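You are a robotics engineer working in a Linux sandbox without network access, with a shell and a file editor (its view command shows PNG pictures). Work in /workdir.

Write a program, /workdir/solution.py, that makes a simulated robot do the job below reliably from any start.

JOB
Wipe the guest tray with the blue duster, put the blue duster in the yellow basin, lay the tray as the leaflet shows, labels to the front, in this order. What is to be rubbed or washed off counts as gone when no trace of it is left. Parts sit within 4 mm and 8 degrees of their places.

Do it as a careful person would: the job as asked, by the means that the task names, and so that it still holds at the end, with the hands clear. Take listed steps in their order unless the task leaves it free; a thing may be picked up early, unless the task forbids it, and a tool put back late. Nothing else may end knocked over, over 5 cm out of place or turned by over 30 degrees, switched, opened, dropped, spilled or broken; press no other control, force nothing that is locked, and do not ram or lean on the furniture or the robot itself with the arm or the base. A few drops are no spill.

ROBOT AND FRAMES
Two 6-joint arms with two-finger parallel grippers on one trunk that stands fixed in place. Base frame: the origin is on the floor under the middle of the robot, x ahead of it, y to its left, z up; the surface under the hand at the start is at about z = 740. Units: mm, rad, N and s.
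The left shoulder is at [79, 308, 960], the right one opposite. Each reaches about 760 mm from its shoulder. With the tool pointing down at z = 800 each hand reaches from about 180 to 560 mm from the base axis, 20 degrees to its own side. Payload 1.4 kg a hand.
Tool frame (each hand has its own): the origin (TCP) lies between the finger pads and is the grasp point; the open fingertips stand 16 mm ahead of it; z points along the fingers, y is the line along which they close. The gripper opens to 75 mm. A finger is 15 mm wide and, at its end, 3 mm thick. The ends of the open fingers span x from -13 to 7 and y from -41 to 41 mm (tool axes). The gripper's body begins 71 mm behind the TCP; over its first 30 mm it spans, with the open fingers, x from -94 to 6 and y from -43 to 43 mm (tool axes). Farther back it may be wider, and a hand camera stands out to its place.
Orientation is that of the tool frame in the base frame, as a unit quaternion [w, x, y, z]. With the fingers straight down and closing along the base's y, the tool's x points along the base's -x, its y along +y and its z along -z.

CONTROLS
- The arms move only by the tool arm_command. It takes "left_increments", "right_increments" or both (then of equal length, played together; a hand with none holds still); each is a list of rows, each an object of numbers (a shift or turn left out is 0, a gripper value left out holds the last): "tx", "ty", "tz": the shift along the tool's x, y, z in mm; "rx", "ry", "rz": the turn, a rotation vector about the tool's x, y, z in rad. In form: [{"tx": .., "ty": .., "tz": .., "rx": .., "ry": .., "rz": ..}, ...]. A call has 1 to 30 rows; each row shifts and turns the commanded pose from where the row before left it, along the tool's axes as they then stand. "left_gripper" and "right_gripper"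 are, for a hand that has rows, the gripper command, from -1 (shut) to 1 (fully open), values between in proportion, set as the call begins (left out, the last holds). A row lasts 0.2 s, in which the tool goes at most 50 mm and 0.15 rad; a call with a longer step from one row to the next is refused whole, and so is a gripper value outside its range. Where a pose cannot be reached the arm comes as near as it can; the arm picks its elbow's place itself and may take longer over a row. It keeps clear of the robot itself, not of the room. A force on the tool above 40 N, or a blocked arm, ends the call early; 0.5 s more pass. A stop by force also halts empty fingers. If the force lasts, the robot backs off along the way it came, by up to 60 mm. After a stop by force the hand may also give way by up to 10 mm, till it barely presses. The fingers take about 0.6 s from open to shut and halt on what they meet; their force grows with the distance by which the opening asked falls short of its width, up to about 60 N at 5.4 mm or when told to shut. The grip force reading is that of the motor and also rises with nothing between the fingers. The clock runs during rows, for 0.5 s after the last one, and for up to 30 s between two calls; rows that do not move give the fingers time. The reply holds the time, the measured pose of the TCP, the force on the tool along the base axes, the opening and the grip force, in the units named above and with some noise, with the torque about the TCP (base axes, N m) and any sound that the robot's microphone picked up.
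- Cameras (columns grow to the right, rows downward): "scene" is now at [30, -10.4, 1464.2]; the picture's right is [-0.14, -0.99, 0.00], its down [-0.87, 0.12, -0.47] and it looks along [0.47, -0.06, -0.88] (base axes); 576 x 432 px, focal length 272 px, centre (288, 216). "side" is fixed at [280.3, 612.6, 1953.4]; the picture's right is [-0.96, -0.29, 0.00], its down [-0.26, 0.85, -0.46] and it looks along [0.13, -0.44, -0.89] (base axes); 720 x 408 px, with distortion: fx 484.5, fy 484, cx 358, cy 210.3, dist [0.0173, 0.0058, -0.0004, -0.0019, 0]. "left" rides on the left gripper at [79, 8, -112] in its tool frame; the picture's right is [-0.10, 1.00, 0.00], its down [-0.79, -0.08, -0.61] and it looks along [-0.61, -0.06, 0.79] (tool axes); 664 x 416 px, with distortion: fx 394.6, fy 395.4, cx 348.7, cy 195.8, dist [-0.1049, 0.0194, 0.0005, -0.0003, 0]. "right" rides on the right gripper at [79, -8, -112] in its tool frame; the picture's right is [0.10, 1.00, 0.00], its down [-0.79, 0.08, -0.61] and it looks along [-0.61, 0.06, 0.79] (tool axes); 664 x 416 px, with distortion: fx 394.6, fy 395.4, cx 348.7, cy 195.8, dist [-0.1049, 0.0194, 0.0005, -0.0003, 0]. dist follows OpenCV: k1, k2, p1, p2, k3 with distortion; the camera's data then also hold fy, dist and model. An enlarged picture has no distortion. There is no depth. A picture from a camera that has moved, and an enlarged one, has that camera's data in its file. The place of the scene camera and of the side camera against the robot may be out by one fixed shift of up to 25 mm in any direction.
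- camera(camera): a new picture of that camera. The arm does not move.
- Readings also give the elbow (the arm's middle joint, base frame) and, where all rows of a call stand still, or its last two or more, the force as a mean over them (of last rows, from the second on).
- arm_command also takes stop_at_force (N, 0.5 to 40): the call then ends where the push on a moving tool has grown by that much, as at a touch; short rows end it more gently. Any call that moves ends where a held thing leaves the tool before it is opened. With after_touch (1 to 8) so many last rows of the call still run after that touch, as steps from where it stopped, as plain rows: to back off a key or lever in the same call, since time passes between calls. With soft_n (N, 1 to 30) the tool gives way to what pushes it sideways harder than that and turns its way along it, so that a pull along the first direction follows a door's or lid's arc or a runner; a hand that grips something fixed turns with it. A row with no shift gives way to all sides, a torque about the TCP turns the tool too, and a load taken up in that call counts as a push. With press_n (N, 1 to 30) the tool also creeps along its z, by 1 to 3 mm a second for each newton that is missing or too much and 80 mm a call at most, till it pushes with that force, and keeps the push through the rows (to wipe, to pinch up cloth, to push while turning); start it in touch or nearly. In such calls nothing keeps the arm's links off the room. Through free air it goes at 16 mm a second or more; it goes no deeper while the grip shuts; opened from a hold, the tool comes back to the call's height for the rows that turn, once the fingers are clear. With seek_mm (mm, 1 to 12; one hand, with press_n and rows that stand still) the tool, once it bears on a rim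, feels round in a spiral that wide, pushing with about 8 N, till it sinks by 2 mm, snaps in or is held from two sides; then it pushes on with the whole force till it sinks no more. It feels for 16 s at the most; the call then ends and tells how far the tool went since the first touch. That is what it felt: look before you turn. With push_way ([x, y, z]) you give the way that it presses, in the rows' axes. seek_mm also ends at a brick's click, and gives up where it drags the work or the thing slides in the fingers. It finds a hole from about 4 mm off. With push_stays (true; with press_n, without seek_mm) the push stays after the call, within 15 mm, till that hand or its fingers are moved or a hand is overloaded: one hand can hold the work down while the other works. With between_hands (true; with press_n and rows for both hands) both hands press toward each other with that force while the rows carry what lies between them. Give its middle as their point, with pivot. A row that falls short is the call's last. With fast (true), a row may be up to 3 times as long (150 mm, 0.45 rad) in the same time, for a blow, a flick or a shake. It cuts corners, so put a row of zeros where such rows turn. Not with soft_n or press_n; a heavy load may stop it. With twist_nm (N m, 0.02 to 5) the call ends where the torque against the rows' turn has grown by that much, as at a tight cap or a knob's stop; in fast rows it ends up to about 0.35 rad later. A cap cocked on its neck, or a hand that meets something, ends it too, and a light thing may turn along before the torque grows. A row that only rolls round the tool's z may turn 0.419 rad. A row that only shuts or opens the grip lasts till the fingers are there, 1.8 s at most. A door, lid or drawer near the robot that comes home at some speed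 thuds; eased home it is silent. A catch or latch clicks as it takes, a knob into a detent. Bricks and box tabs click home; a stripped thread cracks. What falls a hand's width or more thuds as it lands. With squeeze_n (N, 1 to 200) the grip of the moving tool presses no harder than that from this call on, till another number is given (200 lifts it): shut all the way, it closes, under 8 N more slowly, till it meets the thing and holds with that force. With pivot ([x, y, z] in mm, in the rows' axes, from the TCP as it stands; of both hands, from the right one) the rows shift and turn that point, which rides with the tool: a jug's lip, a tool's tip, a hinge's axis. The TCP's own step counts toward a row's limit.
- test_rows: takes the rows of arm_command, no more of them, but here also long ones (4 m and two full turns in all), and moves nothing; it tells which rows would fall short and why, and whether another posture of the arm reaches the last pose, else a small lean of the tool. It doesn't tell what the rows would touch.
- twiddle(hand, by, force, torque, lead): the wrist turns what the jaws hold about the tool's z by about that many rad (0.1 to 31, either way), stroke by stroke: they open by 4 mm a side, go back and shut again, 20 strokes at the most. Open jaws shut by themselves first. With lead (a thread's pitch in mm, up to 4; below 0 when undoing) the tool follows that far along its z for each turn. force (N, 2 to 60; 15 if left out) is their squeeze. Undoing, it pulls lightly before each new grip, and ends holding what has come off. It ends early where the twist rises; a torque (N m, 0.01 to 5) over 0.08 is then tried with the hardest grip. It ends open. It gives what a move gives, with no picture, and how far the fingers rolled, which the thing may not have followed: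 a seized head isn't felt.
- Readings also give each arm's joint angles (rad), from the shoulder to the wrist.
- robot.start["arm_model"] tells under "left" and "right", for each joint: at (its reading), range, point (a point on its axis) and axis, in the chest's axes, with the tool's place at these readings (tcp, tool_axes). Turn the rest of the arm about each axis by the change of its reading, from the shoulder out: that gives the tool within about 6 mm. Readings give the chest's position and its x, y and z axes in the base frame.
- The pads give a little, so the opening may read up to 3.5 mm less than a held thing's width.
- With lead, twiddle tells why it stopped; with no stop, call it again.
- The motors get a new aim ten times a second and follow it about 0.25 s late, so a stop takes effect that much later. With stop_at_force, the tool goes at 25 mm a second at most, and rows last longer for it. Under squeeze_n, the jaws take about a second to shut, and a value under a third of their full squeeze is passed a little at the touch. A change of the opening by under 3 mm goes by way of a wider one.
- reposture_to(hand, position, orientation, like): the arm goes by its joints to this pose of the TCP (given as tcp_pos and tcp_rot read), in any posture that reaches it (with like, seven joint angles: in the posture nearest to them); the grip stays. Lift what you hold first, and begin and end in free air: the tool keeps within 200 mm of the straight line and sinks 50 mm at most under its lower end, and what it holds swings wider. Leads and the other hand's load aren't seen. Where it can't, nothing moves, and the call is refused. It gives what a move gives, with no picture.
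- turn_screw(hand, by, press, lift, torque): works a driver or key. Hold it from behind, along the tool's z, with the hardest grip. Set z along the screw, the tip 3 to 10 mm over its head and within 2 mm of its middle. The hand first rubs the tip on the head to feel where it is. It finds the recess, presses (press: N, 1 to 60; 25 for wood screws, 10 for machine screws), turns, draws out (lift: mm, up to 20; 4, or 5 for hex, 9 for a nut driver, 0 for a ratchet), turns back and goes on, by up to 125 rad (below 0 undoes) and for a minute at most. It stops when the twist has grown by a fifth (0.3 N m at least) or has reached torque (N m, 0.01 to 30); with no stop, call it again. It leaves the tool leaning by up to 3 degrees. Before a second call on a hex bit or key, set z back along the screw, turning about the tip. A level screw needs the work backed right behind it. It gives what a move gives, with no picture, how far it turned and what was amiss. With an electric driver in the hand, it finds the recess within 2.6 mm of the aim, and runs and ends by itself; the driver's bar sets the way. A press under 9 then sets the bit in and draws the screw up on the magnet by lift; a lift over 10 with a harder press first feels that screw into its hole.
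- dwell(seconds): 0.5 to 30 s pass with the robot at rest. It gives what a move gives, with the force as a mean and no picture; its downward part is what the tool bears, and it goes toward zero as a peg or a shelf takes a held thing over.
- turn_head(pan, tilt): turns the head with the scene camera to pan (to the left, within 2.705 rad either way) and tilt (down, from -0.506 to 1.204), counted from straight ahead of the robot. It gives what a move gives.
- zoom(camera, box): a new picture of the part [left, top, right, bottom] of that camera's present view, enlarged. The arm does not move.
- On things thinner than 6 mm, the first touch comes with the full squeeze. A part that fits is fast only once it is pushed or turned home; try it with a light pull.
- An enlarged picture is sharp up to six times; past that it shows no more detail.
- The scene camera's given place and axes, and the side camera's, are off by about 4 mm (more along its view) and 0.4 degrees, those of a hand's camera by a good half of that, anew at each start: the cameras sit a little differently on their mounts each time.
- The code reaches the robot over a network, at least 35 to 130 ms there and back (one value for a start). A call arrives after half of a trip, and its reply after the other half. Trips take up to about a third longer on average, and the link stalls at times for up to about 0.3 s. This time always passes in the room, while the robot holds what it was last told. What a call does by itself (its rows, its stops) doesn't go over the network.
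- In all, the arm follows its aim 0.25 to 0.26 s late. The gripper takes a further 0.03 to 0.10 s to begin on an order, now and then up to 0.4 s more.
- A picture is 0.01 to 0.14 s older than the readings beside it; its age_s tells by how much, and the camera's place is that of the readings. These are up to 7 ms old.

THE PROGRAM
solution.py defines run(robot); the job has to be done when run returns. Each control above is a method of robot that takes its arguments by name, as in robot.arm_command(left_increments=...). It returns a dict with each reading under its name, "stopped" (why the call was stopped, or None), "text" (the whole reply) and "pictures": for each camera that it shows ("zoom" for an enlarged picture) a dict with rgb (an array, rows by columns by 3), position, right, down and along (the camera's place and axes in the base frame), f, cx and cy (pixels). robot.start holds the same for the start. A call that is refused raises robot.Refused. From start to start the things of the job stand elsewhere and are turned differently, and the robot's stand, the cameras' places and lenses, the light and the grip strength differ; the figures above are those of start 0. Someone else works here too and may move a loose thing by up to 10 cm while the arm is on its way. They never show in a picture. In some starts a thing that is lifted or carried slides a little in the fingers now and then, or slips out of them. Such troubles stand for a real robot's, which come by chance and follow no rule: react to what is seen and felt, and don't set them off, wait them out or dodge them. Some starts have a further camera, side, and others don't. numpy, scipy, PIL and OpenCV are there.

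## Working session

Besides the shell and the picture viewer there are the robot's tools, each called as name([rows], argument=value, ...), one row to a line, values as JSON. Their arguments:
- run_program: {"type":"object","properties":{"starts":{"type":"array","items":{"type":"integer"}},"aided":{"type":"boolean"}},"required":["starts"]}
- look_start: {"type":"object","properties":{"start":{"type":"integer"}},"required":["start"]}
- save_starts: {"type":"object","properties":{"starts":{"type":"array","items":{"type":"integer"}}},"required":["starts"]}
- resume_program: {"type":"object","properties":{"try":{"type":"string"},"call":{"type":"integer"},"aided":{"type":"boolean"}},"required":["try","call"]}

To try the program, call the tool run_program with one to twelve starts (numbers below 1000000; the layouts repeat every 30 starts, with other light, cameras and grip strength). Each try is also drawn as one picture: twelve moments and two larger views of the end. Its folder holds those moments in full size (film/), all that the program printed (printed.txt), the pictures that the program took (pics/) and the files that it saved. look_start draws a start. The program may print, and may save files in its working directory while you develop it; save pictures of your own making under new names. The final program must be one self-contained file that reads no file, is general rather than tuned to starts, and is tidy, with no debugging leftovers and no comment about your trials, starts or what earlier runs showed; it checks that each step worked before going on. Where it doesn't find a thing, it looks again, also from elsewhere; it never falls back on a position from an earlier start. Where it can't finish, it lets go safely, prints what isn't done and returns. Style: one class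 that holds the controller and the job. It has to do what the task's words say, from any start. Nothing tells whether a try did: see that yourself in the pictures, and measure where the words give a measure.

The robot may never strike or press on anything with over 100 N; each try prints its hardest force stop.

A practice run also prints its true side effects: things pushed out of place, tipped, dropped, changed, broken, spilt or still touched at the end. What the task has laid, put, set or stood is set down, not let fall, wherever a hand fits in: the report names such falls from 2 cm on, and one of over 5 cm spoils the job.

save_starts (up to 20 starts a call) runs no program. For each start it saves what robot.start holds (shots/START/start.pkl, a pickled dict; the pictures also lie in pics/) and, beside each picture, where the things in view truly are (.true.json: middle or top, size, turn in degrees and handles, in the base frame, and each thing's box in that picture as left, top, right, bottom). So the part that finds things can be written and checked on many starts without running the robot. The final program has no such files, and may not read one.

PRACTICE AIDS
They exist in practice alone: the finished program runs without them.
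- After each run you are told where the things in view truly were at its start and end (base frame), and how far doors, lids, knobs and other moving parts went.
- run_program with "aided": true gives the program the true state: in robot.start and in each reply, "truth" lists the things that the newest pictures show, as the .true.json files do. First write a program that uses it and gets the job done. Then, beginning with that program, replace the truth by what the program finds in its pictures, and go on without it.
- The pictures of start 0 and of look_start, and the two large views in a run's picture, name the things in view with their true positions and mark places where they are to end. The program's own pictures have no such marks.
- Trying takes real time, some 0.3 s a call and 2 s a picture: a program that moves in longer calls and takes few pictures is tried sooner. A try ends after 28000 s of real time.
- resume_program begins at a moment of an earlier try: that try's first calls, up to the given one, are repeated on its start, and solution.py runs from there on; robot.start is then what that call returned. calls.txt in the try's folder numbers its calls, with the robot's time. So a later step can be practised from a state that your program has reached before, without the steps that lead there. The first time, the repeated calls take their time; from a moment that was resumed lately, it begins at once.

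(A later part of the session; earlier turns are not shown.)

```bash
cd /workdir && cat dev/vision.py dev/detect.py
```

```text
# ---------------------------------------------------------------- pictures

def make_view(picture, T):
    """A picture with its camera's pose; its blinds are the parts of the robot that hide things in it."""
    rgb = picture["rgb"].astype(np.float32)
    return Record(rgb=rgb, smooth=cv2.GaussianBlur(rgb, (0, 0), 0.7), T=T, f=picture["f"], blinds=[PLATE],
                  centre=np.array([picture["cx"], picture["cy"]]) - 0.5)


def given_pose(picture):
    return squared(pose(np.c_[picture["right"], picture["down"], picture["along"]], picture["position"]))


def project(view, points):
    local = (points - view.T[:3, 3]) @ view.T[:3, :3]
    depth = np.maximum(local[..., 2], 1.0)
    return view.centre + view.f * local[..., :2] / depth[..., None], depth


def on_level(view, pixels, z):
    """Where the rays through these pixels meet the level z."""
    pixels = np.asarray(pixels, float)
    rays = np.concatenate([(pixels - view.centre) / view.f, np.ones_like(pixels[..., :1])], -1)
    rays = rays @ view.T[:3, :3].T
    return view.T[:3, 3] + rays * ((z - view.T[2, 3]) / rays[..., 2:])


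def in_frame(view, pixels, margin=2):
    size = np.array(view.rgb.shape[1::-1])
    return ((pixels > margin) & (pixels < size - 1 - margin)).all(-1)


def sample(image, pixels):
    """Interpolated image values at a two-dimensional array of pixel positions."""
    pixels = pixels.astype(np.float32)
    return np.concatenate([cv2.remap(image, pixels[k:k + 30000], None, cv2.INTER_LINEAR,
                                     borderMode=cv2.BORDER_REPLICATE)
                           for k in range(0, len(pixels), 30000)])


def hidden(eye, points, screen, T, margin):
    """Which points lie behind or in the convex screen (grown by the margin) that stands at T."""
    middle, rays = apply(T, screen.middle) - eye, points - eye
    near = middle @ middle - (rays @ middle) ** 2 / dot(rays, rays) < (screen.radius + 2 * abs(margin)) ** 2
    if near.any():
        start = screen.planes[:, :3] @ apply(inv(T), eye) + screen.planes[:, 3] - margin
        rate = rays[near] @ T[:3, :3] @ screen.planes[:, :3].T
        cross = -start / np.where(np.abs(rate) < 1e-9, 1e-9, rate)
        enter = np.where(rate < 0, cross, 0).max(1)
        near[near] = enter < np.minimum(np.where(rate >= 0, cross, 1).min(1), 1)
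    return near


def contour(shape, T, eye):
    """Points and tangents of the edges that a shape at T shows to an eye."""
    eye = apply(inv(T), eye)
    edges = shape.edges
    points, tangents, first, second = (edges[:, k:k + 3] for k in (0, 3, 6, 9))
    sight = unit(eye - points)
    a, b = dot(first, sight) > 0, dot(second, sight) > 0
    middle = unit(first + second)
    across = unit(np.cross(tangents, sight))
    across *= np.sign(dot(across, middle))[:, None]
    points = points + edges[:, 12:] * np.where((a & b)[:, None], middle, across)
    shown = (a | b) & ~(a & b & (edges[:, 12] > 1.6))
    points, tangents = [points[shown]], [tangents[shown]]
    z, radius, slope = shape.wall.T
    cosine = (radius + slope * (eye[2] - z)) / max(np.hypot(*eye[:2]), 1e-6)
    z, radius, slope, cosine = (v[np.abs(cosine) < 0.98] for v in (z, radius, slope, cosine))
    for side in (-1, 1):
        angle = np.arctan2(eye[1], eye[0]) + side * np.arccos(cosine)
        c, s = np.cos(angle), np.sin(angle)
        points.append(np.c_[radius * c, radius * s, z])
        tangents.append(unit(np.c_[slope * c, slope * s, np.ones_like(z)]))
    points, tangents = np.vstack(points), np.vstack(tangents)
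    for screen in shape.screens:
        shown = ~hidden(eye, points, screen, np.eye(4), -0.6)
        points, tangents = points[shown], tangents[shown]
    return apply(T, points), tangents @ T[:3, :3].T


def unobstructed(eye, points, owners, things):
    """Which points no thing hides; owners holds for each point the id of the thing it lies on."""
    shown = np.ones(len(points), bool)
    for thing in things:
        for screen in thing.shape.screens:
            shown &= (owners == id(thing)) | ~hidden(eye, points, screen, thing.T, thing.shape.halo)
    return shown


def visible_edges(view, things, screens):
    """The edges that the picture should show, each with the number of its thing."""
    eye = view.T[:3, 3]
    found = [contour(thing.shape, thing.T, eye) for thing in things]
    points, tangents = (np.vstack([f[k] for f in found]) for k in (0, 1))
    numbers = np.repeat(np.arange(len(things)), [len(f[0]) for f in found])
    pixels, depth = project(view, points)
    along = project(view, points + tangents)[0] - pixels
    keep = in_frame(view, pixels) & (depth > 30) & (np.linalg.norm(along, axis=1) * depth > 0.2 * view.f)
    if keep.any():
        keep[keep] = unobstructed(eye, points[keep], np.array([id(thing) for thing in things])[numbers[keep]], screens)
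    return Record(points=points[keep], pixels=pixels[keep], depth=depth[keep], numbers=numbers[keep],
                  normals=unit(along[keep])[:, ::-1] * [1, -1])


def edge_profiles(view, edges, reach):
    """How strongly the colour steps across each edge, at offsets from -reach to reach pixels."""
    offsets = np.arange(-reach - 1, reach + 2)[None, :, None]
    line = edges.pixels[:, None] + offsets * edges.normals[:, None]
    along = edges.normals[:, None, ::-1] * [1, -1]
    before, centre, after = (sample(view.smooth, line + k * along) for k in (-1.5, 0, 1.5))
    colour = (before + centre + after) / 3
    level = cv2.blur(colour.mean(-1), (5, 1))[:, 1:-1] + 20

    def size(step):
        grey = step.mean(-1, keepdims=True)
        return np.sqrt(grey[..., 0] ** 2 + 1.5 * ((step - grey) ** 2).sum(-1)) / level

    across, lengthwise = size(colour[:, 2:] - colour[:, :-2]), size((after - before)[:, 1:-1])
    return np.maximum(across - 0.5 * lengthwise, 0) * in_frame(view, line[:, 1:-1], 1)


def edge_peaks(profiles):
    """Saturated strength of each local maximum of the profiles, and its refined offset."""
    before, here, after = profiles[:, :-2], profiles[:, 1:-1], profiles[:, 2:]
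    peak = (here >= before) & (here > after)
    shift = 0.5 * (before - after) / np.minimum(before - 2 * here + after, -1e-6)
    offset = np.arange(here.shape[1]) - here.shape[1] // 2 + np.where(peak, shift, 0)
    rival = maximum_filter1d(here, 9, axis=1)
    return peak * here ** 2 / (here ** 2 + 0.05 ** 2) * np.sqrt(here / (rival + 1e-6)), offset


def edge_rates(view, edges, pivot):
    """Pixels that each edge moves across itself for a shift of, and a turn about, the pivot."""
    R = view.T[:3, :3]
    ray = (edges.pixels - view.centre) / view.f
    slope = np.c_[edges.normals, -dot(edges.normals, ray)] * (view.f / edges.depth)[:, None] @ R.T
    return np.c_[slope, np.cross(edges.points - pivot, slope)]


def reach_of(rates):
    """Pixels by which most edges move for a step as large as expected."""
    return np.percentile(np.linalg.norm(rates, axis=1), 80) if len(rates) > 12 else 0.0


def search_step(strength, rates, rng):
    """The step, in units of its prior spread, that puts the most edges on colour steps."""
    size, middle = rates.shape[1], strength.shape[1] // 2
    if reach_of(rates) < 1.5:
        return np.zeros(size)
    rows = rng.permutation(len(rates))[:65 * size]
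    strength, rates = strength[rows], rates[rows]
    extent = np.sqrt((rates ** 2).sum(1).mean())
    stiffness = rates.T @ rates / len(rates)
    steps = np.vstack([np.zeros(size), 1.2 * rng.standard_normal((40 * size ** 2, size))])
    for blur in np.geomspace(max(extent / 3, 1.5), 0.9, size + 1):
        blurred = strength.copy()
        for d in range(-int(3 * blur), int(3 * blur) + 1):
            blurred = np.maximum(blurred, np.roll(strength, d, 1) * np.exp(-0.5 * (d / blur) ** 2))
        blurred -= 0.7 * blurred.mean(1, keepdims=True)
        columns = np.clip(np.rint(steps @ rates.T).astype(int) + middle, 0, 2 * middle)
        scores = blurred[np.arange(len(rows)), columns].mean(1) - 0.024 * (steps ** 2).mean(1)
        best = steps[np.argsort(-scores)[:size ** 2]]
        jitter = np.linalg.cholesky(np.linalg.inv(stiffness / (0.4 * blur) ** 2 + 4 * np.eye(size)))
        steps = np.vstack([best, np.repeat(best, 25, 0) + rng.standard_normal((25 * len(best), size)) @ jitter.T])
    return best[0]


def refine_step(strength, offset, rates, noise, width, gone, step):
    """Improves a step, which adds to one gone before, by the colour steps next to the edges."""
    rows = np.arange(len(rates))
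    for _ in range(5):
        match = strength / (1 + ((offset - (rates @ step)[:, None]) / width) ** 2) ** 2
        column = match.argmax(1)
        weight = match[rows, column] / noise / 3
        certainty = rates.T @ (rates * weight[:, None]) + np.eye(len(step))
        step = np.linalg.solve(certainty, rates.T @ (weight * offset[rows, column]) - gone)
    return step, certainty


def level_spread(thing, shift):
    """The spread of sliding and turning for a thing whose ends may be off by a shift."""
    round_one = thing.shape.turns == ROUND and abs(thing.T[2, 2]) > 0.9
    return np.array([shift, shift, 1e-4 if round_one else shift / max(0.7 * thing.shape.radius, 40)])


def fit(view, things, screens, pivot, prior, loose=False):
    """Moves the things as one body until their edges lie on the picture's.

    The prior is the covariance of a shift of, and a turn about, the pivot. If they are loose, each
    may also slide and turn by itself as far as its doubt allows. The result holds the common step
    and what the picture tells of it (information), the share of the edges that was found (support),
    and for each thing its own pose, doubt, support and count of edges.
    """
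    rng = np.random.default_rng(0)
    root = np.linalg.cholesky(prior)
    moved = [Record(shape=thing.shape, T=thing.T) for thing in things]
    others = [s for s in screens if not any(s is thing for thing in things)]
    spreads = np.array([level_spread(thing, thing.doubt) for thing in things if loose]).reshape(-1, 3)
    gone = np.zeros(6 + spreads.size)
    result = Record(step=np.zeros(6), information=np.zeros((6, 6)), support=0.0, count=0, motion=np.eye(4),
                    each=[Record(T=thing.T, doubt=np.inf, support=0.0, count=0) for thing in things])
    for stage, scale, width in (("all", 1.0, 2.5), ("all", 0.25, 2.5), ("each", 1.0, 1.5), ("each", 0.0, 1.0)):
        edges = visible_edges(view, moved, moved + others)
        if len(edges.points) < 12:
            break
        rates = np.zeros((len(edges.points), len(gone)))
        rates[:, :6] = edge_rates(view, edges, pivot + result.step[:3]) @ root
        groups = [(edges.numbers >= 0, slice(0, 6))] if stage == "all" else []
        for k in np.unique(edges.numbers) if loose and stage == "each" else ():
            groups.append((edges.numbers == k, slice(6 + 3 * k, 9 + 3 * k)))
            rates[groups[-1]] = edge_rates(view, edges, middle_of(moved[k]))[groups[-1][0]][:, [0, 1, 5]] * spreads[k]
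        extent = scale * max((reach_of(rates[group]) for group in groups), default=0.0)
        strength, offset = edge_peaks(edge_profiles(view, edges, int(min(3 * extent, 120)) + 7))
        step = np.zeros(len(gone))
        for rows, columns in groups:
            step[columns] = scale * search_step(strength[rows], scale * rates[rows, columns], rng)
        noise = 0.5 ** 2 + (0.3 * view.f / edges.depth) ** 2
        step, certainty = refine_step(strength, offset, rates, noise, width, gone, step)
        gone += step
        found = (strength * np.exp(-(offset - (rates @ step)[:, None]) ** 2 / (4 * noise[:, None]))).max(1)
        left = np.linalg.inv(certainty)
        result.step, result.support, result.count = root @ gone[:6], found.mean(), len(found)
        result.information = np.linalg.inv(root @ left[:6, :6] @ root.T) - np.linalg.inv(prior)
        result.motion = twist(result.step, pivot)
        for k, (thing, copy, own) in enumerate(zip(things, moved, result.each)):
            if loose:
                x, y, turn = gone[6 + 3 * k:9 + 3 * k] * spreads[k]
                own.T = twist(np.array([x, y, 0, 0, 0, turn]), middle_of(thing)) @ thing.T
                own.doubt = thing.doubt * np.sqrt(np.diag(left)[6 + 3 * k:8 + 3 * k].max())
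            copy.T = result.motion @ own.T
            own.count = np.count_nonzero(edges.numbers == k)
            own.support = found[edges.numbers == k].sum() / max(own.count, 1)
    return result




# ---------------------------------------------------------------- finding things

SEARCH_AREA = ((130, 900), (-750, 900))


def level_grid(area, step, z):
    (x0, x1), (y0, y1) = area
    x, y = np.meshgrid(np.arange(x0, x1, step), np.arange(y0, y1, step), indexing="ij")
    return np.stack([x, y, np.full(x.shape, z)], -1)


def table_colour(view, screens=()):
    """The commonest colour in the middle of the table, where nothing stands on it or hides it."""
    places = level_grid(((230, 740), (-520, 680)), 8, TABLE).reshape(-1, 3)
    pixels = project(view, places)[0]
    shown = in_frame(view, pixels) & unobstructed(view.T[:3, 3], places, np.zeros(len(places)), screens)
    for thing in screens:
        if thing.shape is TRAY or thing.shape is BASIN:
            shown &= distance(places, thing.shape.solids[1], thing.T) > 20
    colours = sample(view.smooth, pixels[None, shown if shown.sum() > 50 else slice(None)])[0]
    typical = np.median(colours, 0)
    for reach in (0.3, 0.2, 0.15):
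        misses = np.abs(np.log((colours + 4) / (typical + 4))).max(1)
        typical = np.median(colours[misses <= max(reach, misses.min())], 0)
    return typical


def colour_maps(view, screens=()):
    """For each known colour, how likely each pixel has it; the maps are half the picture's size."""
    logs = np.log((cv2.pyrDown(view.rgb) + 4) / (table_colour(view, screens) + 4)).astype(np.float32)
    red, blue, light = logs[..., 0] - logs[..., 1], logs[..., 2] - logs[..., 1], logs[..., 1]
    maps = {}
    for name, (r, b, level, level_spread) in COLOURS.items():
        size, angle = float(np.hypot(r, b)), np.arctan2(b, r)
        c, s = float(np.cos(angle)), float(np.sin(angle))
        along, across = 0.018 + 0.2 * size, 0.018 + 0.07 * size
        miss = (((c * red + s * blue - size) / along) ** 2 + ((c * blue - s * red) / across) ** 2
                + ((light - level) / level_spread) ** 2)
        maps[name] = (1 + miss / 8) ** -5.5 / (along * across * level_spread)
    total = sum(maps.values()) + 0.5
    return {name: likelihood / total for name, likelihood in maps.items()}


def silhouette(view, thing, scale=1.0):
    pixels = project(view, apply(thing.T, thing.shape.skin[:, :3]))[0]
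    return cv2.convexHull(np.rint(pixels * scale).astype(np.int32))


def unclaimed(view, maps, sought, things):
    """The map of a thing's colour, made undecided where others stand and on areas too large for it."""
    likelihood = maps[sought.colour]
    size = int(1.1 * sought.shape.radius * view.f / (view.T[2, 3] - TABLE))
    taken = np.uint8(cv2.morphologyEx(cv2.blur(likelihood, (5, 5)), cv2.MORPH_OPEN, np.ones((size, size))) > 0.3)
    covered = np.zeros_like(taken)
    for thing in things:
        if thing.shape is not TRAY:
            alike = sought.colour in (thing.colour, "white", "slate")
            cv2.fillConvexPoly(taken if alike else covered, silhouette(view, thing, 0.5), 1)
    likelihood = np.maximum(likelihood, covered * np.float32(0.3))
    return np.where(cv2.dilate(taken, np.ones((3, 3))), np.float32(0.3), likelihood)


def probe(view, image, places, offsets):
    """The values of a half-size map at each offset from each place."""
    a, b = (np.float32(v @ view.T[:3, :3]) for v in (places - view.T[:3, 3], offsets))
    scale = np.float32(view.f / 2) / (a[:, 2:] + b[:, 2])
    columns, rows = ((a[:, k, None] + b[:, k]) * scale + np.float32(view.centre[k] / 2) for k in (0, 1))
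    return np.concatenate([cv2.remap(image, columns[k:k + 30000], rows[k:k + 30000], cv2.INTER_LINEAR)
                           for k in range(0, len(places), 30000)])


def colour_scores(view, likelihood, shape, rest, places, yaws):
    """For places and turns: how much more of its colour a shape would cover than lie beside it."""
    skin = shape.skin[shape.tinted & (shape.skin[:, 3:] @ rest[2, :3] > -0.5)]
    skin = skin[np.linspace(0, len(skin) - 1, min(len(skin), 71)).astype(int)]
    footprint = apply(rest, shape.skin[:, :3])
    outward = rz(np.arange(16) * np.pi / 8 + 0.13)[:, :, 0]
    beside = (footprint[(footprint @ outward.T).argmax(0)] + 9 * outward) * [1, 1, 0]
    beside = np.r_[beside, (beside + np.roll(beside, 1, 0)) / 2]
    outward = np.r_[outward, unit(outward + np.roll(outward, 1, 0))]
    beside, outward = np.r_[beside, beside + footprint[:, 2].max() * UP], np.r_[outward, -outward] + 0.1 * UP
    sight = np.float32(unit(view.T[:3, 3] - places))

    def mean(points, normals):
        facing = np.clip(sight @ np.float32(normals.T), -0.04, 0.25) + np.float32(0.041)
        return dot(probe(view, likelihood, places, points), facing) / facing.sum(1)

    return np.array([mean(apply(T @ rest, skin[:, :3]), skin[:, 3:] @ (T @ rest)[:3, :3].T)
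                     - 0.7 * mean(apply(T, beside), apply(T, outward)) for T in pose(rz(yaws))]).T


def best_poses(scores, places, yaws, apart, period, count, least):
    """The highest scoring level poses that differ from each other."""
    found = []
    while len(found) < count and scores.max() > least:
        i, j = np.unravel_index(scores.argmax(), scores.shape)
        found.append(flat(*places[i], yaws[j]))
        close = np.linalg.norm(places - places[i], axis=1) < apart
        scores[np.ix_(close, np.abs(wrap(yaws - yaws[j], period)) < 0.45)] = least
    return found


def propose(view, likelihood, shape, rest, area, count):
    """The most promising poses of a shape that lies in this way."""
    step = np.clip(shape.radius / 20, 3.5, 10)
    places = level_grid(area, step, TABLE).reshape(-1, 3)
    size = int((0.7 if shape is BASIN else 0.3) * shape.radius * view.f / (view.T[2, 3] - TABLE)) + 1
    near = cv2.dilate(cv2.blur(likelihood, (5, 5)), np.ones((size, size)))
    places = places[probe(view, near, places, apply(rest, shape.middle[None]))[:, 0] > 0.5]
    if not len(places):
        return []
    turns = shape.turns if abs(rest[2, 2]) > 0.9 else ONE_WAY
    yaws = np.zeros(1) if turns == ROUND else np.arange(0, 2 * np.pi / turns - 0.01, np.pi / 24)
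    rough = colour_scores(view, likelihood, shape, rest, places, yaws[::6]).max(1)
    places = places[np.argsort(-rough)[:700]]
    scores = colour_scores(view, likelihood, shape, rest, places, yaws)
    return [T @ rest for T in best_poses(scores, places, yaws, 3.5 * step, 2 * np.pi / turns, count, 0.2)]


def fit_level(view, thing, screens, shift):
    """Fits a thing that may only have slid and turned on what it stands on."""
    x, y, turn = level_spread(thing, shift)
    return fit(view, [thing], screens, middle_of(thing), spread(x, y, 0.01, 1e-4, 1e-4, turn))


def outweighs(result, rival, shape, margin):
    """Whether a fit has clearly more edges found than its rival, beyond those that chance would give."""
    gain = sum(sign * each.count * (each.support - 0.5 * shape.crisp) for sign, each in ((1, result), (-1, rival)))
    return gain > margin * max(result.count, rival.count)


def share_shown(view, thing, result):
    return result.count / len(contour(thing.shape, thing.T, view.T[:3, 3])[0])


def refit(view, thing, screens, shift):
    """A level fit. A holder with a row of like holes is also tried further along its length."""
    best = fit_level(view, thing, screens, shift)
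    others = [screen for screen in screens if screen is not thing]
    doubtful = ((thing.shape is STAND or thing.shape is RACK) and best.support < 0.85
                and share_shown(view, thing, best) > 0.35)
    for slide in (-60, -45, -30, -15, 15, 30, 45, 60) if doubtful else ():
        trial = Record(shape=thing.shape, T=thing.T @ flat(slide, 0, 0))
        result = fit_level(view, trial, others, 4.0)
        if outweighs(result, best, thing.shape, 0.03):
            best, result.motion = result, result.motion @ trial.T @ inv(thing.T)
    return best


def overlap(a, b):
    """Whether two things would stand in one another."""
    if np.linalg.norm(middle_of(a) - middle_of(b)) > a.shape.radius + b.shape.radius:
        return False
    for p, q in ((a, b), (b, a)):
        points = apply(p.T, np.r_[p.shape.skin[:, :3], (p.shape.skin[:, :3] + p.shape.middle) / 2])
        if any(distance(points, body, q.T).min() < -3 for body in q.shape.solids):
            return True
    return np.linalg.norm(middle_of(a) - middle_of(b)) < 8


def support_level(place, known):
    """The height of the table, or of the floor of the tray or the basin, at this place."""
    for thing in known:
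        if thing.shape is TRAY or thing.shape is BASIN:
            body = thing.shape.solids[0]
            if (np.abs(apply(inv(thing.T), place)[:2]) < [body.length / 2, body.width / 2]).all():
                return thing.T[2, 3] + thing.shape.floor
    return TABLE


def candidates(view, maps, thing, known, rests, area, count):
    """Poses that a thing may have, each with a measure of how well the picture bears it out."""
    likelihood = unclaimed(view, maps, thing, known)
    found = []
    for rest in rests:
        for T in propose(view, likelihood, thing.shape, rest, area, count):
            trial = Record(shape=thing.shape, colour=thing.colour, T=T)
            trial.T[2, 3] += support_level(middle_of(trial), known) - TABLE
            result = fit_level(view, trial, known + view.blinds, 4 + thing.shape.radius / 60)
            trial.T = result.motion @ trial.T
            turn = trial.T @ inv(rest)
            tint = colour_scores(view, likelihood, thing.shape, rest, turn[None, :3, 3],
                                 np.array([heading(turn)]))[0, 0]
            shown = share_shown(view, trial, result)
            trial.merit = result.support / thing.shape.crisp * min(0.65 + 0.5 * tint, 1) * min(0.4 + shown, 1)
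            found.append(trial)
    return found


def find(view, maps, missing, known, tumbled=False, area=SEARCH_AREA):
    """Gives those of the missing things that the picture shows their poses; the clearest go first."""
    missing, known = list(missing), list(known)
    for least, count in ((0.9, 3), (0.8, 5), (0.65, 7)):
        found = []
        for kind in {(id(thing.shape), thing.colour): thing for thing in missing}.values():
            alike = sum(thing.shape is kind.shape and thing.colour == kind.colour for thing in missing)
            rests = kind.shape.rests if tumbled else kind.shape.rests[:1]
            found += candidates(view, maps, kind, known, rests, area, count * alike)
        for trial in sorted(found, key=lambda trial: -trial.merit):
            takers = [thing for thing in missing if thing.shape is trial.shape and thing.colour == trial.colour]
            if (takers and trial.merit > least and not any(overlap(trial, other) for other in known)
                    and sum(np.linalg.norm(place - middle_of(trial)) < 15 for place in takers[0].missed_at) < 2):
                takers[0].T, takers[0].doubt = trial.T, 2.5
                missing = [thing for thing in missing if thing is not takers[0]]
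                known.append(takers[0])


def find_tray(view, maps, tray):
    """Finds the tray and corrects the camera's height and lean, so that it lies on the table."""
    mask = cv2.morphologyEx(cv2.medianBlur(maps["tray"], 3), cv2.MORPH_CLOSE, np.ones((13, 13)))
    mask = np.dstack([100 + 100 * cv2.pyrUp(mask)] * 3)
    masked = Record(rgb=mask, smooth=mask, T=view.T, f=view.f, centre=view.centre)
    eye, trials = view.T[:3, 3], []
    for T in propose(view, maps["tray"], TRAY, np.eye(4), SEARCH_AREA, 2):
        points, outward = TRAY.edges[:, :3], TRAY.edges[:, 6:9]
        averted = (dot(outward, points) > 0) & (dot(outward, unit(apply(inv(T), eye) - points)) < 0.1)
        rim = Record(edges=TRAY.edges[averted], wall=TRAY.wall, screens=[])
        depth = np.outer(*[np.r_[unit(T[:3, 3] - eye), 0, 0, 0]] * 2)
        trial = Record(T=T)
        for picture, trial.shape, prior in (
                (masked, rim, spread(10, 10, 5, 0.001, 0.001, 0.06) + 25 ** 2 * depth),
                (masked, rim, spread(4, 4, 3, 0.004, 0.004, 0.01) + 12 ** 2 * depth),
                (view, TRAY, spread(1, 1, 1, 0.007, 0.007, 0.003) + 5 ** 2 * depth)):
            result = fit(picture, [trial], [PLATE], trial.T[:3, 3], prior)
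            trial.T, trial.support = result.motion @ trial.T, result.support
        trials.append(trial)
    best = max(trials, key=lambda trial: trial.support, default=None)
    if best and best.support > 0.7 * TRAY.crisp:
        lean = twist(np.r_[0, 0, 0, np.cross(best.T[:3, 2], UP)], eye)
        level = lean @ best.T
        view.T = shifted(lean @ view.T, (TABLE - level[2, 3]) * UP)
        away = level[:2, 1] @ level[:2, 3] > 0
        tray.T = flat(*level[:2, 3], TABLE, heading(level) + (0 if away else np.pi))


def find_leaflet(view, leaflet):
    """Finds the leaflet by its margin, which is brighter than what lies around it."""
    light = np.log(cv2.pyrDown(view.smooth).min(-1) + 10)
    points, outward = LEAFLET.edges[::2, :3], LEAFLET.edges[::2, 6:9]

    def contrast(places, R, chosen):
        inner, outer = (probe(view, light, places, (points + d * outward)[chosen] @ R.T) for d in (-4, 5))
        return np.tanh((inner - outer) / 0.15).mean(1)

    places = level_grid(SEARCH_AREA, 4, TABLE).reshape(-1, 3)
    rough = contrast(places, rz(-np.pi / 2), np.abs(points[:, 0]) < 45)
    places = places[np.argsort(-rough)[:2500]]
    yaws = np.arange(-0.5, 0.5, 0.02) - np.pi / 2
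    scores = np.array([contrast(places, R, slice(None)) for R in rz(yaws)]).T
    for T in best_poses(scores, places, yaws, 20, 2 * np.pi, 3, 0.3):
        trial = Record(shape=LEAFLET, T=T)
        result = fit_level(view, trial, [PLATE], 4.0)
        if result.support > 0.6 * LEAFLET.crisp:
            leaflet.T = result.motion @ T
            return
```

```bash
cd /workdir && cat dev/labels.py && cat tmp/pb2.py && cat tmp/g39.py
```

```text
# ---------------------------------------------------------------- labels
# A labelled thing keeps a score for each way in which its label may sit: the first row for even
# turns about its z, the second for the same with the thing upside down.

LABEL_LINES = (([51, 52, 53, 54], 0.72), ([31, 32, 33], 0.37))
LABEL_TINTS = {"yellow": (-0.255, 0.8), "white": (-0.015, 0.043), "green": (0.41, 0.066), "pink": (-0.246, 0.0)}


def label_angles(thing):
    return np.arange(thing.label.shape[1]) * 2 * np.pi / thing.label.shape[1]


def overturned(shape):
    return pose(ON_HEAD, (0, 0, 2 * shape.middle[2]))


def seen_surface(view, thing, T, points, normals, screens):
    """Logarithms of the colours on a grid of surface points, and how squarely each is seen."""
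    world = apply(T, points.reshape(-1, 3))
    pixels, eye = project(view, world)[0], view.T[:3, 3]
    facing = dot(normals.reshape(-1, 3) @ T[:3, :3].T, unit(eye - world))
    shown = (facing > 0.18) & in_frame(view, pixels)
    if shown.any():
        shown[shown] = unobstructed(eye, world[shown], np.full(shown.sum(), id(thing)), screens)
    grid = points.shape[:2]
    return np.log(sample(view.rgb, pixels.reshape(grid + (2,))) + 4), (facing * shown).reshape(grid)


def wrapper_scores(view, thing, screens, in_row=False):
    """Scores for the turns of a bottle's label, by its ends or, seen from the front, by its lines.

    In the row of its neighbours, where its turn is roughly known, only the lines can be trusted.
    """
    angles, heights = label_angles(thing), np.r_[20:26, 31:56, 61:68]
    normals = np.broadcast_to(-rz(angles)[:, :, 1], (len(heights), len(angles), 3))
    logs, facing = seen_surface(view, thing, thing.T, 17.5 * normals + heights[:, None, None] * UP, normals, screens)
    ahead = normals[0] @ unit(apply(inv(thing.T), view.T[:3, 3]) * [1, 1, 0])
    apart = np.abs(wrap(angles - angles[:, None]))

    def contrast(image, rows, others):
        """By column: how much higher the image is in some rows than in others, and a weight."""
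        a, b = ((facing > 0) & np.isin(heights, chosen)[:, None] for chosen in (rows, others))
        step = (image * a).sum(0) / (a.sum(0) + 1e-6) - (image * b).sum(0) / (b.sum(0) + 1e-6)
        return step, np.clip(1.5 * ahead - 0.4, 0, 1) * (a.sum(0) > min(len(rows) - 1, 8)) * (b.sum(0) > 2)

    tint = np.array(LABEL_TINTS[thing.colour])
    paleness = (logs[..., [0, 2]] - logs[..., 1:2]) @ tint / (tint @ tint)
    pale, weights = contrast(paleness, np.r_[31:56], np.r_[20:26, 61:68])
    scores = (apart < np.radians(70.5)) @ (weights * np.clip(3 * pale - 1.5, -1, 1))
    frontal = weights.sum() > 30 and pale @ weights > 0.8 * weights.sum()
    if in_row:
        scores, frontal = 0 * scores, ahead[thing.label[0].argmax()] > 0.8
    for rows, half_angle in LABEL_LINES if frontal else ():
        ink, shown = contrast(-logs.mean(-1), rows, [35, 36, 37, 45, 46])
        if (shown > 0).sum() > 55:
            ink = gaussian_filter1d(ink * (shown > 0), 1.5, mode="wrap")
            low, high = np.percentile(ink[shown > 0.2], [8, 85 - 25 * half_angle])
            scores += (apart < half_angle) @ (shown * np.clip((2 * ink - low - high) / (high - low + 0.01), -1, 1))
    return np.array([scores, np.zeros(len(angles))])


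def print_score(view, thing, T, screens):
    """How well the picture shows the print of a carton or the soap, were the thing turned to T."""
    face = thing.shape.face
    points = level_grid(np.c_[-face.half, face.half], 0.5, 0)
    logs, facing = seen_surface(view, thing, T @ face.frame, points, np.broadcast_to(UP, points.shape), screens)
    shown = cv2.erode(np.float32(facing > 0), np.ones((5, 5)))
    if shown.mean() < 0.3:
        return 0.0

    def detail(image):
        blurred = [cv2.GaussianBlur(np.float32(image * shown), (0, 0), size)
                   / (cv2.GaussianBlur(shown, (0, 0), size) + 1e-4) for size in (1.2, 6)]
        return (blurred[0] - blurred[1]) * shown

    ink = sum((points[..., 0] > x0) & (points[..., 0] < x1) & (points[..., 1] > y0) & (points[..., 1] < y1)
              for x0, x1, y0, y1 in face.boxes) * (-1 if thing.colour == "white" and thing.shape is not SOAP else 1)
    seen, wanted = np.pad(detail(logs.mean(-1)), 4), detail(ink)
    match = cv2.matchTemplate(seen, wanted, cv2.TM_CCORR).max() / np.linalg.norm(wanted)
    likeness = match / np.sqrt((seen ** 2).sum() + 0.004 ** 2 * shown.sum())
    return 40 * (likeness - 0.3) * shown.mean() * min(2.5 * facing.max(), 1)


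def read_label(view, thing, screens, in_row=False):
    """Adds what the picture shows of a thing's label to what is known, the older counting less."""
    if thing.shape is BOTTLE:
        scores = wrapper_scores(view, thing, screens, in_row)
    elif thing.shape.face:
        scores = np.array([[print_score(view, thing, thing.T @ flip @ pose(rz(angle)), screens)
                            for angle in label_angles(thing)] for flip in (np.eye(4), overturned(thing.shape))])
    else:
        return
    thing.label = scores + thing.label * (1 - min(np.ptp(scores) / 40, 0.3))


def settle_label(thing):
    """Turns the pose of a standing box upside down if its label says so."""
    if thing.shape.face and thing.label[1].max() > thing.label[0].max() + 3:
        thing.T, thing.label = thing.T @ overturned(thing.shape), thing.label[::-1].copy()


def label_guess(thing):
    """The likeliest turn of the label about the thing's z, and its spread."""
    weights = np.exp(thing.label[0] - thing.label[0].max())
    mean = weights @ np.exp(1j * label_angles(thing)) / weights.sum()
    return np.angle(mean), np.sqrt(max(2 - 2 * abs(mean), 0))


def label_known(thing):
    return thing.label is None or label_guess(thing)[1] < (0.09 if thing.shape is BOTTLE else 0.4)


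def loosen_label(thing):
    """Allows for a bottle having rolled a little between the fingers."""
    if thing.shape is BOTTLE and label_known(thing):
        thing.label[0] = -0.5 * (wrap(label_angles(thing) - label_guess(thing)[0]) / 0.075) ** 2


def label_turns(thing):
    """The turns from its home pose in which a thing would be as the leaflet shows, for all that is known."""
    if thing.label is not None and label_guess(thing)[1] < 1.0:
        return np.array([-label_guess(thing)[0]])
    return np.arange(thing.shape.turns) * 2 * np.pi / thing.shape.turns


def label_outlooks(thing):
    """Places, counted from a thing, from which a camera would learn most about its label."""
    if thing.shape is BOTTLE:
        ways = -rz(label_guess(thing)[0] + np.array([-1.1, 1.1]))[:, :, 1]
    else:
        ways = np.outer([-1, 1], thing.shape.face.frame[:3, 2])
    return 170 * (ways @ thing.T[:3, :3].T + UP)


def forget(thing):
    """Gives up a thing's pose, and with it what was known of its label."""
    thing.last, thing.T = thing.T, None
    thing.label = np.zeros((2, 180)) if thing.shape is BOTTLE else np.zeros((2, 2)) if thing.shape.face else None
from load import *
import pickle,re
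from scipy.optimize import minimize
D=sum((pickle.load(open(f'/workdir/runs/026_start{s}/probe.pkl','rb')) for s in (48,59)),[])
B=[];F=[]
for side,qs,Ts,gaps,op,text in D:
    m=re.search(r'fall short: row ([\d, ]+) \(row (\d+): ([^;]*); short by ([\d.]+) mm and ([\d.]+)',text)
    if not m:
        F.append(arm_spheres(side,qs[-1],Ts[-1],op)[0]); continue
    k=int(m.group(2))-8
    if k>1 and 'body' in m.group(3):
        T=shifted(Ts[k],float(m.group(4))*unit(Ts[k-1,:3,3]-Ts[k,:3,3]))
        P,r=arm_spheres(side,solve_joints(side,T),T,op); B.append(P)
B=np.array(B);F=np.array(F)
H=HAND_SPHERES; g=np.r_[np.where(H[:,4]!=0,np.where(H[:,2]>-15,0,np.where(H[:,2]>-40,1,2)),np.where(H[:,2]==-84,3,np.where(H[:,0]==-44,np.where(H[:,2]<-150,5,4),np.where(H[:,0]<70,6,7)))),8,9,9,9,9]
def gap(P,p):
    x0,y0,z0,z1=p[:4]
    d=np.stack([P[...,0]-x0,np.abs(P[...,1])-y0,np.maximum(P[...,2]-z1,z0-P[...,2])],-1)
    d=np.linalg.norm(np.maximum(d,0),axis=-1)+np.minimum(d.max(-1),0)-r-p[4:][g]
    return d.min(1),d.argmin(1)
def loss(p):
    b,f=gap(B,p)[0],gap(F,p)[0]
    return np.sqrt(b**2+1).sum()+np.maximum(-f,0).sum()+0.02*np.abs(p[4:]).sum()
best=None
for z0 in (800,):
    p=np.r_[160,425,z0,890,np.zeros(10)]
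    for _ in range(2):
        res=minimize(loss,p,method='Powell',options=dict(maxiter=6,xtol=0.1,ftol=1e-3)); p=res.x
    print(z0,round(res.fun),p.round(1),flush=True)
    if best is None or res.fun<best.fun: best=res
p=best.x; b,k=gap(B,p); f=gap(F,p)[0]
print(np.percentile(b,[0,2,5,25,50,75,95,98,100]).round(1),np.percentile(f,[0,2,5,25]).round(1))
for j in range(10): print(j,(g[k]==j).sum(),np.percentile(b[g[k]==j],[0,25,50,75,100]).round(1) if (g[k]==j).any() else '')
for i in np.argsort(-b)[:8]: print(b[i].round(1),g[k[i]],B[i,k[i]].round(),B[i,-5].round(),B[i,-4].round())
print()
p=np.r_[160,428,797,851,5,5,6,0,0,-7,0,6,-5,0.]
b,k=gap(B,p)
for i in np.argsort(-b)[:14]:
    P=B[i]; j=(P[:,0]-r).argmin()
    print(b[i].round(1),'cam',P[101:113].mean(0).round(),'rearmost',j,g[j],P[j].round(),r[j],'tip',P[:6].mean(0).round(),'wrist',P[-5].round(),P[-4].round())
print('cam group')
for i in np.flatnonzero(g[k]==7): print(b[i].round(1),k[i],B[i,k[i]].round(),end=' | ')
from load import *
v,W,m=loadv('025_start39','136_scene')
t=W['back glass']; known=[x for x in W.values() if x.T is not None and x.name!='duster']
maps=colour_maps(v,known+v.blinds)
C=candidates(v,maps,t,known,t.shape.rests,SEARCH_AREA,7)
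for c in sorted(C,key=lambda c:-c.merit)[:6]:
    r=fit_level(v,c,known+v.blinds,1.)
    print(c.T[:3,3],c.T[:3,2],round(c.merit,2),round(r.support,2),r.count,[k.name for k in known if overlap(c,k)])
best=max(C,key=lambda c:c.merit)
r=fit(v,[best],known+v.blinds,middle_of(best),spread(4,4,4,.15,.15,.15)); print(r.step,r.support)
im=v.rgb.astype(np.uint8).copy(); p=project(v,np.array([410,-250,760.]))[0].astype(int)
a=im.copy()
for T,col in ((best.T,(255,0,0)),(r.motion@best.T,(0,255,0))):
    for q in project(v,contour(GLASS,T,v.T[:3,3])[0])[0]: cv2.circle(a,tuple(q.round().astype(int)),1,col,-1)
g=cv2.pyrUp(maps['glass'])[:im.shape[0],:im.shape[1]]
sl=np.s_[p[1]-150:p[1]+150,p[0]-170:p[0]+170]
save('/workdir/tmp/a.png',cv2.resize(np.hstack([np.clip(im[sl]*1.6,0,255).astype(np.uint8),a[sl],np.dstack([g[sl]*255]*3).astype(np.uint8)]),None,fx=1.6,fy=1.6))
```

```bash
cd /workdir && cat dev/debug.py && cat dev/load.py dev/data.py tmp/ed.py tmp/sim.py
```

```text
# ---- development only
import pickle as _pickle
np.set_printoptions(precision=1, suppress=True, linewidth=200)
_count = [0]


def keep(view, name, things=None, **extra):
    _count[0] += 1
    f = f"v{_count[0]:03d}_{name}".replace(" ", "_")
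    cv2.imwrite(f + ".jpg", view.rgb[:, :, ::-1].astype(np.uint8), [cv2.IMWRITE_JPEG_QUALITY, 96])
    _pickle.dump(dict(T=view.T, f=view.f, centre=view.centre,
                      things={n: t.T for n, t in (things or {}).items()}, **extra), open(f + ".pkl", "wb"))
    return f


_trace = open("trace.txt", "w", buffering=1)


def log(*words):
    print(*words, file=_trace)


class Late(BaseException):
    pass


_limit = 1700
_work = GuestTray.work


def _new_work(self):
    global _limit
    try:
        _work(self)
    except Late:
        print("LATE")
    except Exception:
        import traceback
        print(traceback.format_exc()[-700:])
        raise
    _limit = 0


GuestTray.work = _new_work


class Traced:
    """Logs every call."""
    def __init__(self, robot, job):
        self._robot, self._job, self.start, self.Refused, self.n, self.clock = robot, job, robot.start, robot.Refused, 0, 0
        self.truth, self.scene = {}, False

    def __getattr__(self, name):
        def call(**kw):
            r = getattr(self._robot, name)(**kw)
            self.n += 1
            if r.get("truth"):
                self.truth = {**(getattr(self, "truth", {}) if kw.get("camera") == "scene" and self.scene else {}), **{t["name"]: t for t in (r["truth"]["things"] if isinstance(r["truth"], dict) else r["truth"])}}
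            self.scene = kw.get("camera") == "scene"
            if _limit and self.clock > _limit:
                raise Late()
            if "clock" in r:
                self.last, self.clock = r, r["clock"]
            if name in ("arm_command", "reposture_to"):
                arm = [a for a in self._job.arms if a.name + "_increments" in kw or kw.get("hand") == a.name][0]
                q = read_joints(r, arm.name)
                extra = [l for l in r["text"].split("\n") if not l.startswith(("left", "right", "clock", "chest", "head"))]
                opts = {k: (len(v) if k.endswith("ments") else round(v, 2) if isinstance(v, float) else v) for k, v in kw.items() if k not in ("position", "orientation")}
                log(f"  #{self.n} {r['clock']:.1f}", name[:3], *[f"{k[:7]}={v}" for k, v in opts.items()], "tcp", np.array(r[arm.name + "_tcp_pos"]).round(),
                    "lag", ((solve_joints(arm.side, arm.command) - q) * 1000).round(), "F", r[arm.name + "_force"], "gap", r[arm.name + "_finger_gap"], r["stopped"] or "", *extra)
            return r
        return call


_init = GuestTray.__init__


def _traced_init(self, robot):
    _init(self, Traced(robot, self))


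GuestTray.__init__ = _traced_init


def _fmt(v):
    if isinstance(v, Record):
        if getattr(v, "kind", "") == "hook":
            return f"<hook {v.arm.name} cost {v.cost:.1f} way {v.way.round()} q {readings_for(v.arm, v.tool).round(2)}>"
        if getattr(v, "kind", "") == "borrow":
            return f"<borrow {v.arm.name} w{v.width:.0f} tilt{np.degrees(np.arccos(np.clip(-v.tool[2, 2], -1, 1))):.0f}>"
        if hasattr(v, "kind"):
            return f"<{v.kind} {v.arm.name} cost {v.cost:.1f} w{v.width:.0f} op{v.opening:.0f}/{v.release:.0f} tilt{np.degrees(np.arccos(np.clip(-v.tool[2, 2], -1, 1))):.0f} to {v.target[:3, 3].round()}>"
        if hasattr(v, "support"):
            return f"<sup {v.support:.2f} n{v.count} {v.step[:3]} {(v.step[3:] * 1000).round()}>"
        return getattr(v, "name", "<>")
    if isinstance(v, list):
        return "[" + " ".join(_fmt(x) for x in v) + "]"
    if isinstance(v, float):
        return f"{v:.1f}"
    return "" if callable(v) or isinstance(v, np.ndarray) else str(v)


def _wrap(name, before=True):
    old = getattr(GuestTray, name)

    def new(self, *a, **k):
        if before:
            log(f"{name}(", *[_fmt(x) for x in a], ")")
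        r = old(self, *a, **k)
        if r is not None and name != "survey" and not (name in ("sight", "inspect") and r):
            log(f" {name} ->", _fmt(r))
        return r
    setattr(GuestTray, name, new)


for _n in ("take", "put", "rub", "lay", "nudge", "hook", "fetch", "visit", "survey", "give_back", "follow_tray"):
    _wrap(_n)
_wrap("enter")
for _n in ("insert", "line_up", "fit_grip", "settle", "sight", "inspect", "hindrances"):
    _wrap(_n, False)
_look, _overview, _fit_level = GuestTray.look, GuestTray.overview, fit_level


def _new_look(self, arm, sought=None):
    before = {t.name: t.T for t in self.standing()}
    view = _look(self, arm, sought)
    f = keep(view, arm.name + "_" + (arm.held.name if arm.held else sought.name if sought else ""), self.things, tool=true_tool(arm), gap=arm.gap,
             held=arm.held and arm.held.name, grip=arm.grip, truth=self.robot.truth, q=arm.q, clarity=view.clarity, doubts={n: t.doubt for n, t in self.things.items()})
    _last[0] = f
    notes = [f"{n}:{c:.2f}{(self.things[n].T - before[n])[:2, 3]}" for n, c in view.clarity.items()
             if c < 0.55 or sought and n == sought.name or np.linalg.norm((self.things[n].T - before[n])[:2, 3]) > 1.5]
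    log("  look", f, _fmt(view.agreement), "" if view.agreement.placed else "UNPLACED", *notes, "DISTURBED" * self.disturbed)
    return view


_last = [None]
_fit_grip = GuestTray.fit_grip


def _new_fit_grip(self, arm, view):
    g = arm.grip
    r = _fit_grip(self, arm, view)
    log("   grip", between(g, arm.grip) * [1, 1, 1, 57, 57, 57], "KNOWN" * (arm.known_grip is arm.grip))
    m = _pickle.load(open(_last[0] + ".pkl", "rb"))
    m["grip"] = arm.grip
    _pickle.dump(m, open(_last[0] + ".pkl", "wb"))
    return r


GuestTray.fit_grip = _new_fit_grip


def _new_overview(self, points=None):
    view = _overview(self, points)
    log("  overview", keep(view, "scene", self.things, truth=self.robot.truth))
    return view


def fit_level(view, thing, screens, shift):
    r = _fit_level(view, thing, screens, shift)
    if hasattr(thing, "name") and (view.f < 600 or r.support < 0.6 * thing.shape.crisp or np.linalg.norm(r.step[:3]) > 2):
        log("   fit", thing.name, _fmt(r))
    return r


GuestTray.look, GuestTray.overview = _new_look, _new_overview
_find_marks = find_marks


def find_marks(*a):
    m = _find_marks(*a)
    print("marks", len(m), m[np.argsort(-m[:, 2])][:6] * [1, 1, 100] if len(m) < 40 else np.percentile(m[:, 2] * 100, [0, 10, 50, 90, 100]).round())
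    return m



_forget, _read_label, _find, _lay = forget, read_label, find, GuestTray.lay


def forget(thing):
    if thing.T is not None:
        log("   FORGET", thing.name, thing.T[:3, 3].round())
    _forget(thing)


def read_label(view, thing, screens, in_row=False):
    _read_label(view, thing, screens, in_row)
    if thing.label is not None and (view.f < 600 or in_row):
        log("   label", thing.name, np.degrees(label_guess(thing)).round())


def find(view, maps, missing, known, *a):
    _find(view, maps, missing, known, *a)
    log("   find", *[f"{t.name}:" + ("-" if t.T is None else f"{t.T[:3, 3].round()}{'' if upright(t.T) else 'LYING'}") for t in missing])


def _new_lay(self, thing):
    _lay(self, thing)
    if thing.T is not None and self.ready(thing):
        m = inv(home_pose(thing)) @ thing.T
        log(" LAID" if self.laid(thing) else " NOT LAID", thing.name, m[:3, 3], "due", (thing.T - due_pose(thing))[:2, 3], round(np.degrees(np.abs(wrap(label_turns(thing) - heading(m))).min()), 1))


GuestTray.lay = _new_lay
_finish = GuestTray.run


def _new_finish(self):
    _finish(self)
    print(round(self.robot.clock), "s; tries", "".join(str(p.tries) for p in self.parts))
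    _pickle.dump({n: (t.T, t.label) for n, t in self.things.items()}, open("end.pkl", "wb"))


GuestTray.run = _new_finish
import os,sys,pickle
sys.path.insert(0,'/workdir/dev')
for _f in ('geom','shapes','parts','vision','detect','labels','cloth','arm','track','plan','viz'):
    if os.path.exists(f'/workdir/dev/{_f}.py'): exec(compile(open(f'/workdir/dev/{_f}.py').read(),f'/workdir/dev/{_f}.py','exec'))
from data import *
np.set_printoptions(precision=2,suppress=True,linewidth=200)
import glob,json,cv2,pickle,numpy as np
def loadpic(f):
    p=json.load(open(f[:-4]+'.json'))
    for k in('position','right','down','along'): p[k]=np.array(p[k])
    p['rgb']=cv2.imread(f)[:,:,::-1].copy(); return p
def mosaic(s):
    d=sorted(glob.glob(f'/workdir/runs/*_start{s}/mosaic.png'))[-1]
    m=pickle.load(open(d[:-3]+'pkl','rb'))['mosaic']; m['rgb']=cv2.imread(d)[:,:,::-1].copy(); return m
def truth(s):
    T={}
    for c in ['scene','side','left','right']:
        try:
            for t in json.load(open(f'/workdir/shots/{s}/pics/000_{c}.true.json'))['things']: T[t['name']]=t
        except FileNotFoundError: pass
    return T
def save(f,rgb): cv2.imwrite(f,np.ascontiguousarray(rgb[:,:,::-1]))
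def loadv(run,pat):
    from load import make_view,make_things
    d=sorted(glob.glob('/workdir/runs/'+run+'*'))[-1]; f=sorted(glob.glob(f'{d}/v*{pat}*.jpg'))[0]
    m=pickle.load(open(f[:-3]+'pkl','rb')); c=m['centre']+0.5
    v=make_view(dict(rgb=cv2.imread(f)[:,:,::-1],f=m['f'],cx=c[0],cy=c[1]),m['T']); W=make_things()
    for n,T in m['things'].items():
        if n in W: W[n].T=T
    return v,W,m
def edit(p,*pairs):
    s=open(p).read()
    for a,b in pairs:
        if isinstance(a,tuple):
            i=s.index(a[0]); j=s.index(a[1],i) if a[1] else len(s); s=s[:i]+b+s[j:]
        else:
            assert a in s,(p,a); s=s.replace(a,b)
    open(p,'w').write(s)
from views import *
def arms_at(m=None,side=None):
    st=pickle.load(open('/workdir/shots/0/start.pkl','rb')); A=[make_arm(n,st) for n in SIDES]
    for a in A:
        a.q=PARKED*[a.side,1,1,1,1,1]
        if m is not None and a.name==side: a.q=m['q']; a.gap=m['gap']
    return A
def world(run,s,k):
    f=glob.glob(f'/workdir/runs/{run}_start{s}/v{k:03d}*.jpg')[0]; v,W,m,st=load_view(f)
    m2=pickle.load(open(sorted(glob.glob(f'/workdir/runs/{run}_start{s}/v002*.pkl'))[0],'rb'))
    O=[apply(T,W[n].shape.skin[:,:3]) for n,T in m2['things'].items() if T is not None and n!='leaflet']
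    return v,W,m,st,ConvexHull(np.vstack(O)[:,:2]).equations,arms_at(m,os.path.basename(f).split('_')[1])
def fmt(v): return None if v is None else f"<{v.kind} {v.arm.name} cost {v.cost:.1f} w{v.width:.0f} op{v.opening:.0f}/{v.release:.0f} drop {v.drop} tilt{np.degrees(np.arccos(np.clip(-v.tool[2, 2], -1, 1))):.0f} q{readings_for(v.arm,v.tool).round(2)} to {v.target[:3, 3].round()}>"
```

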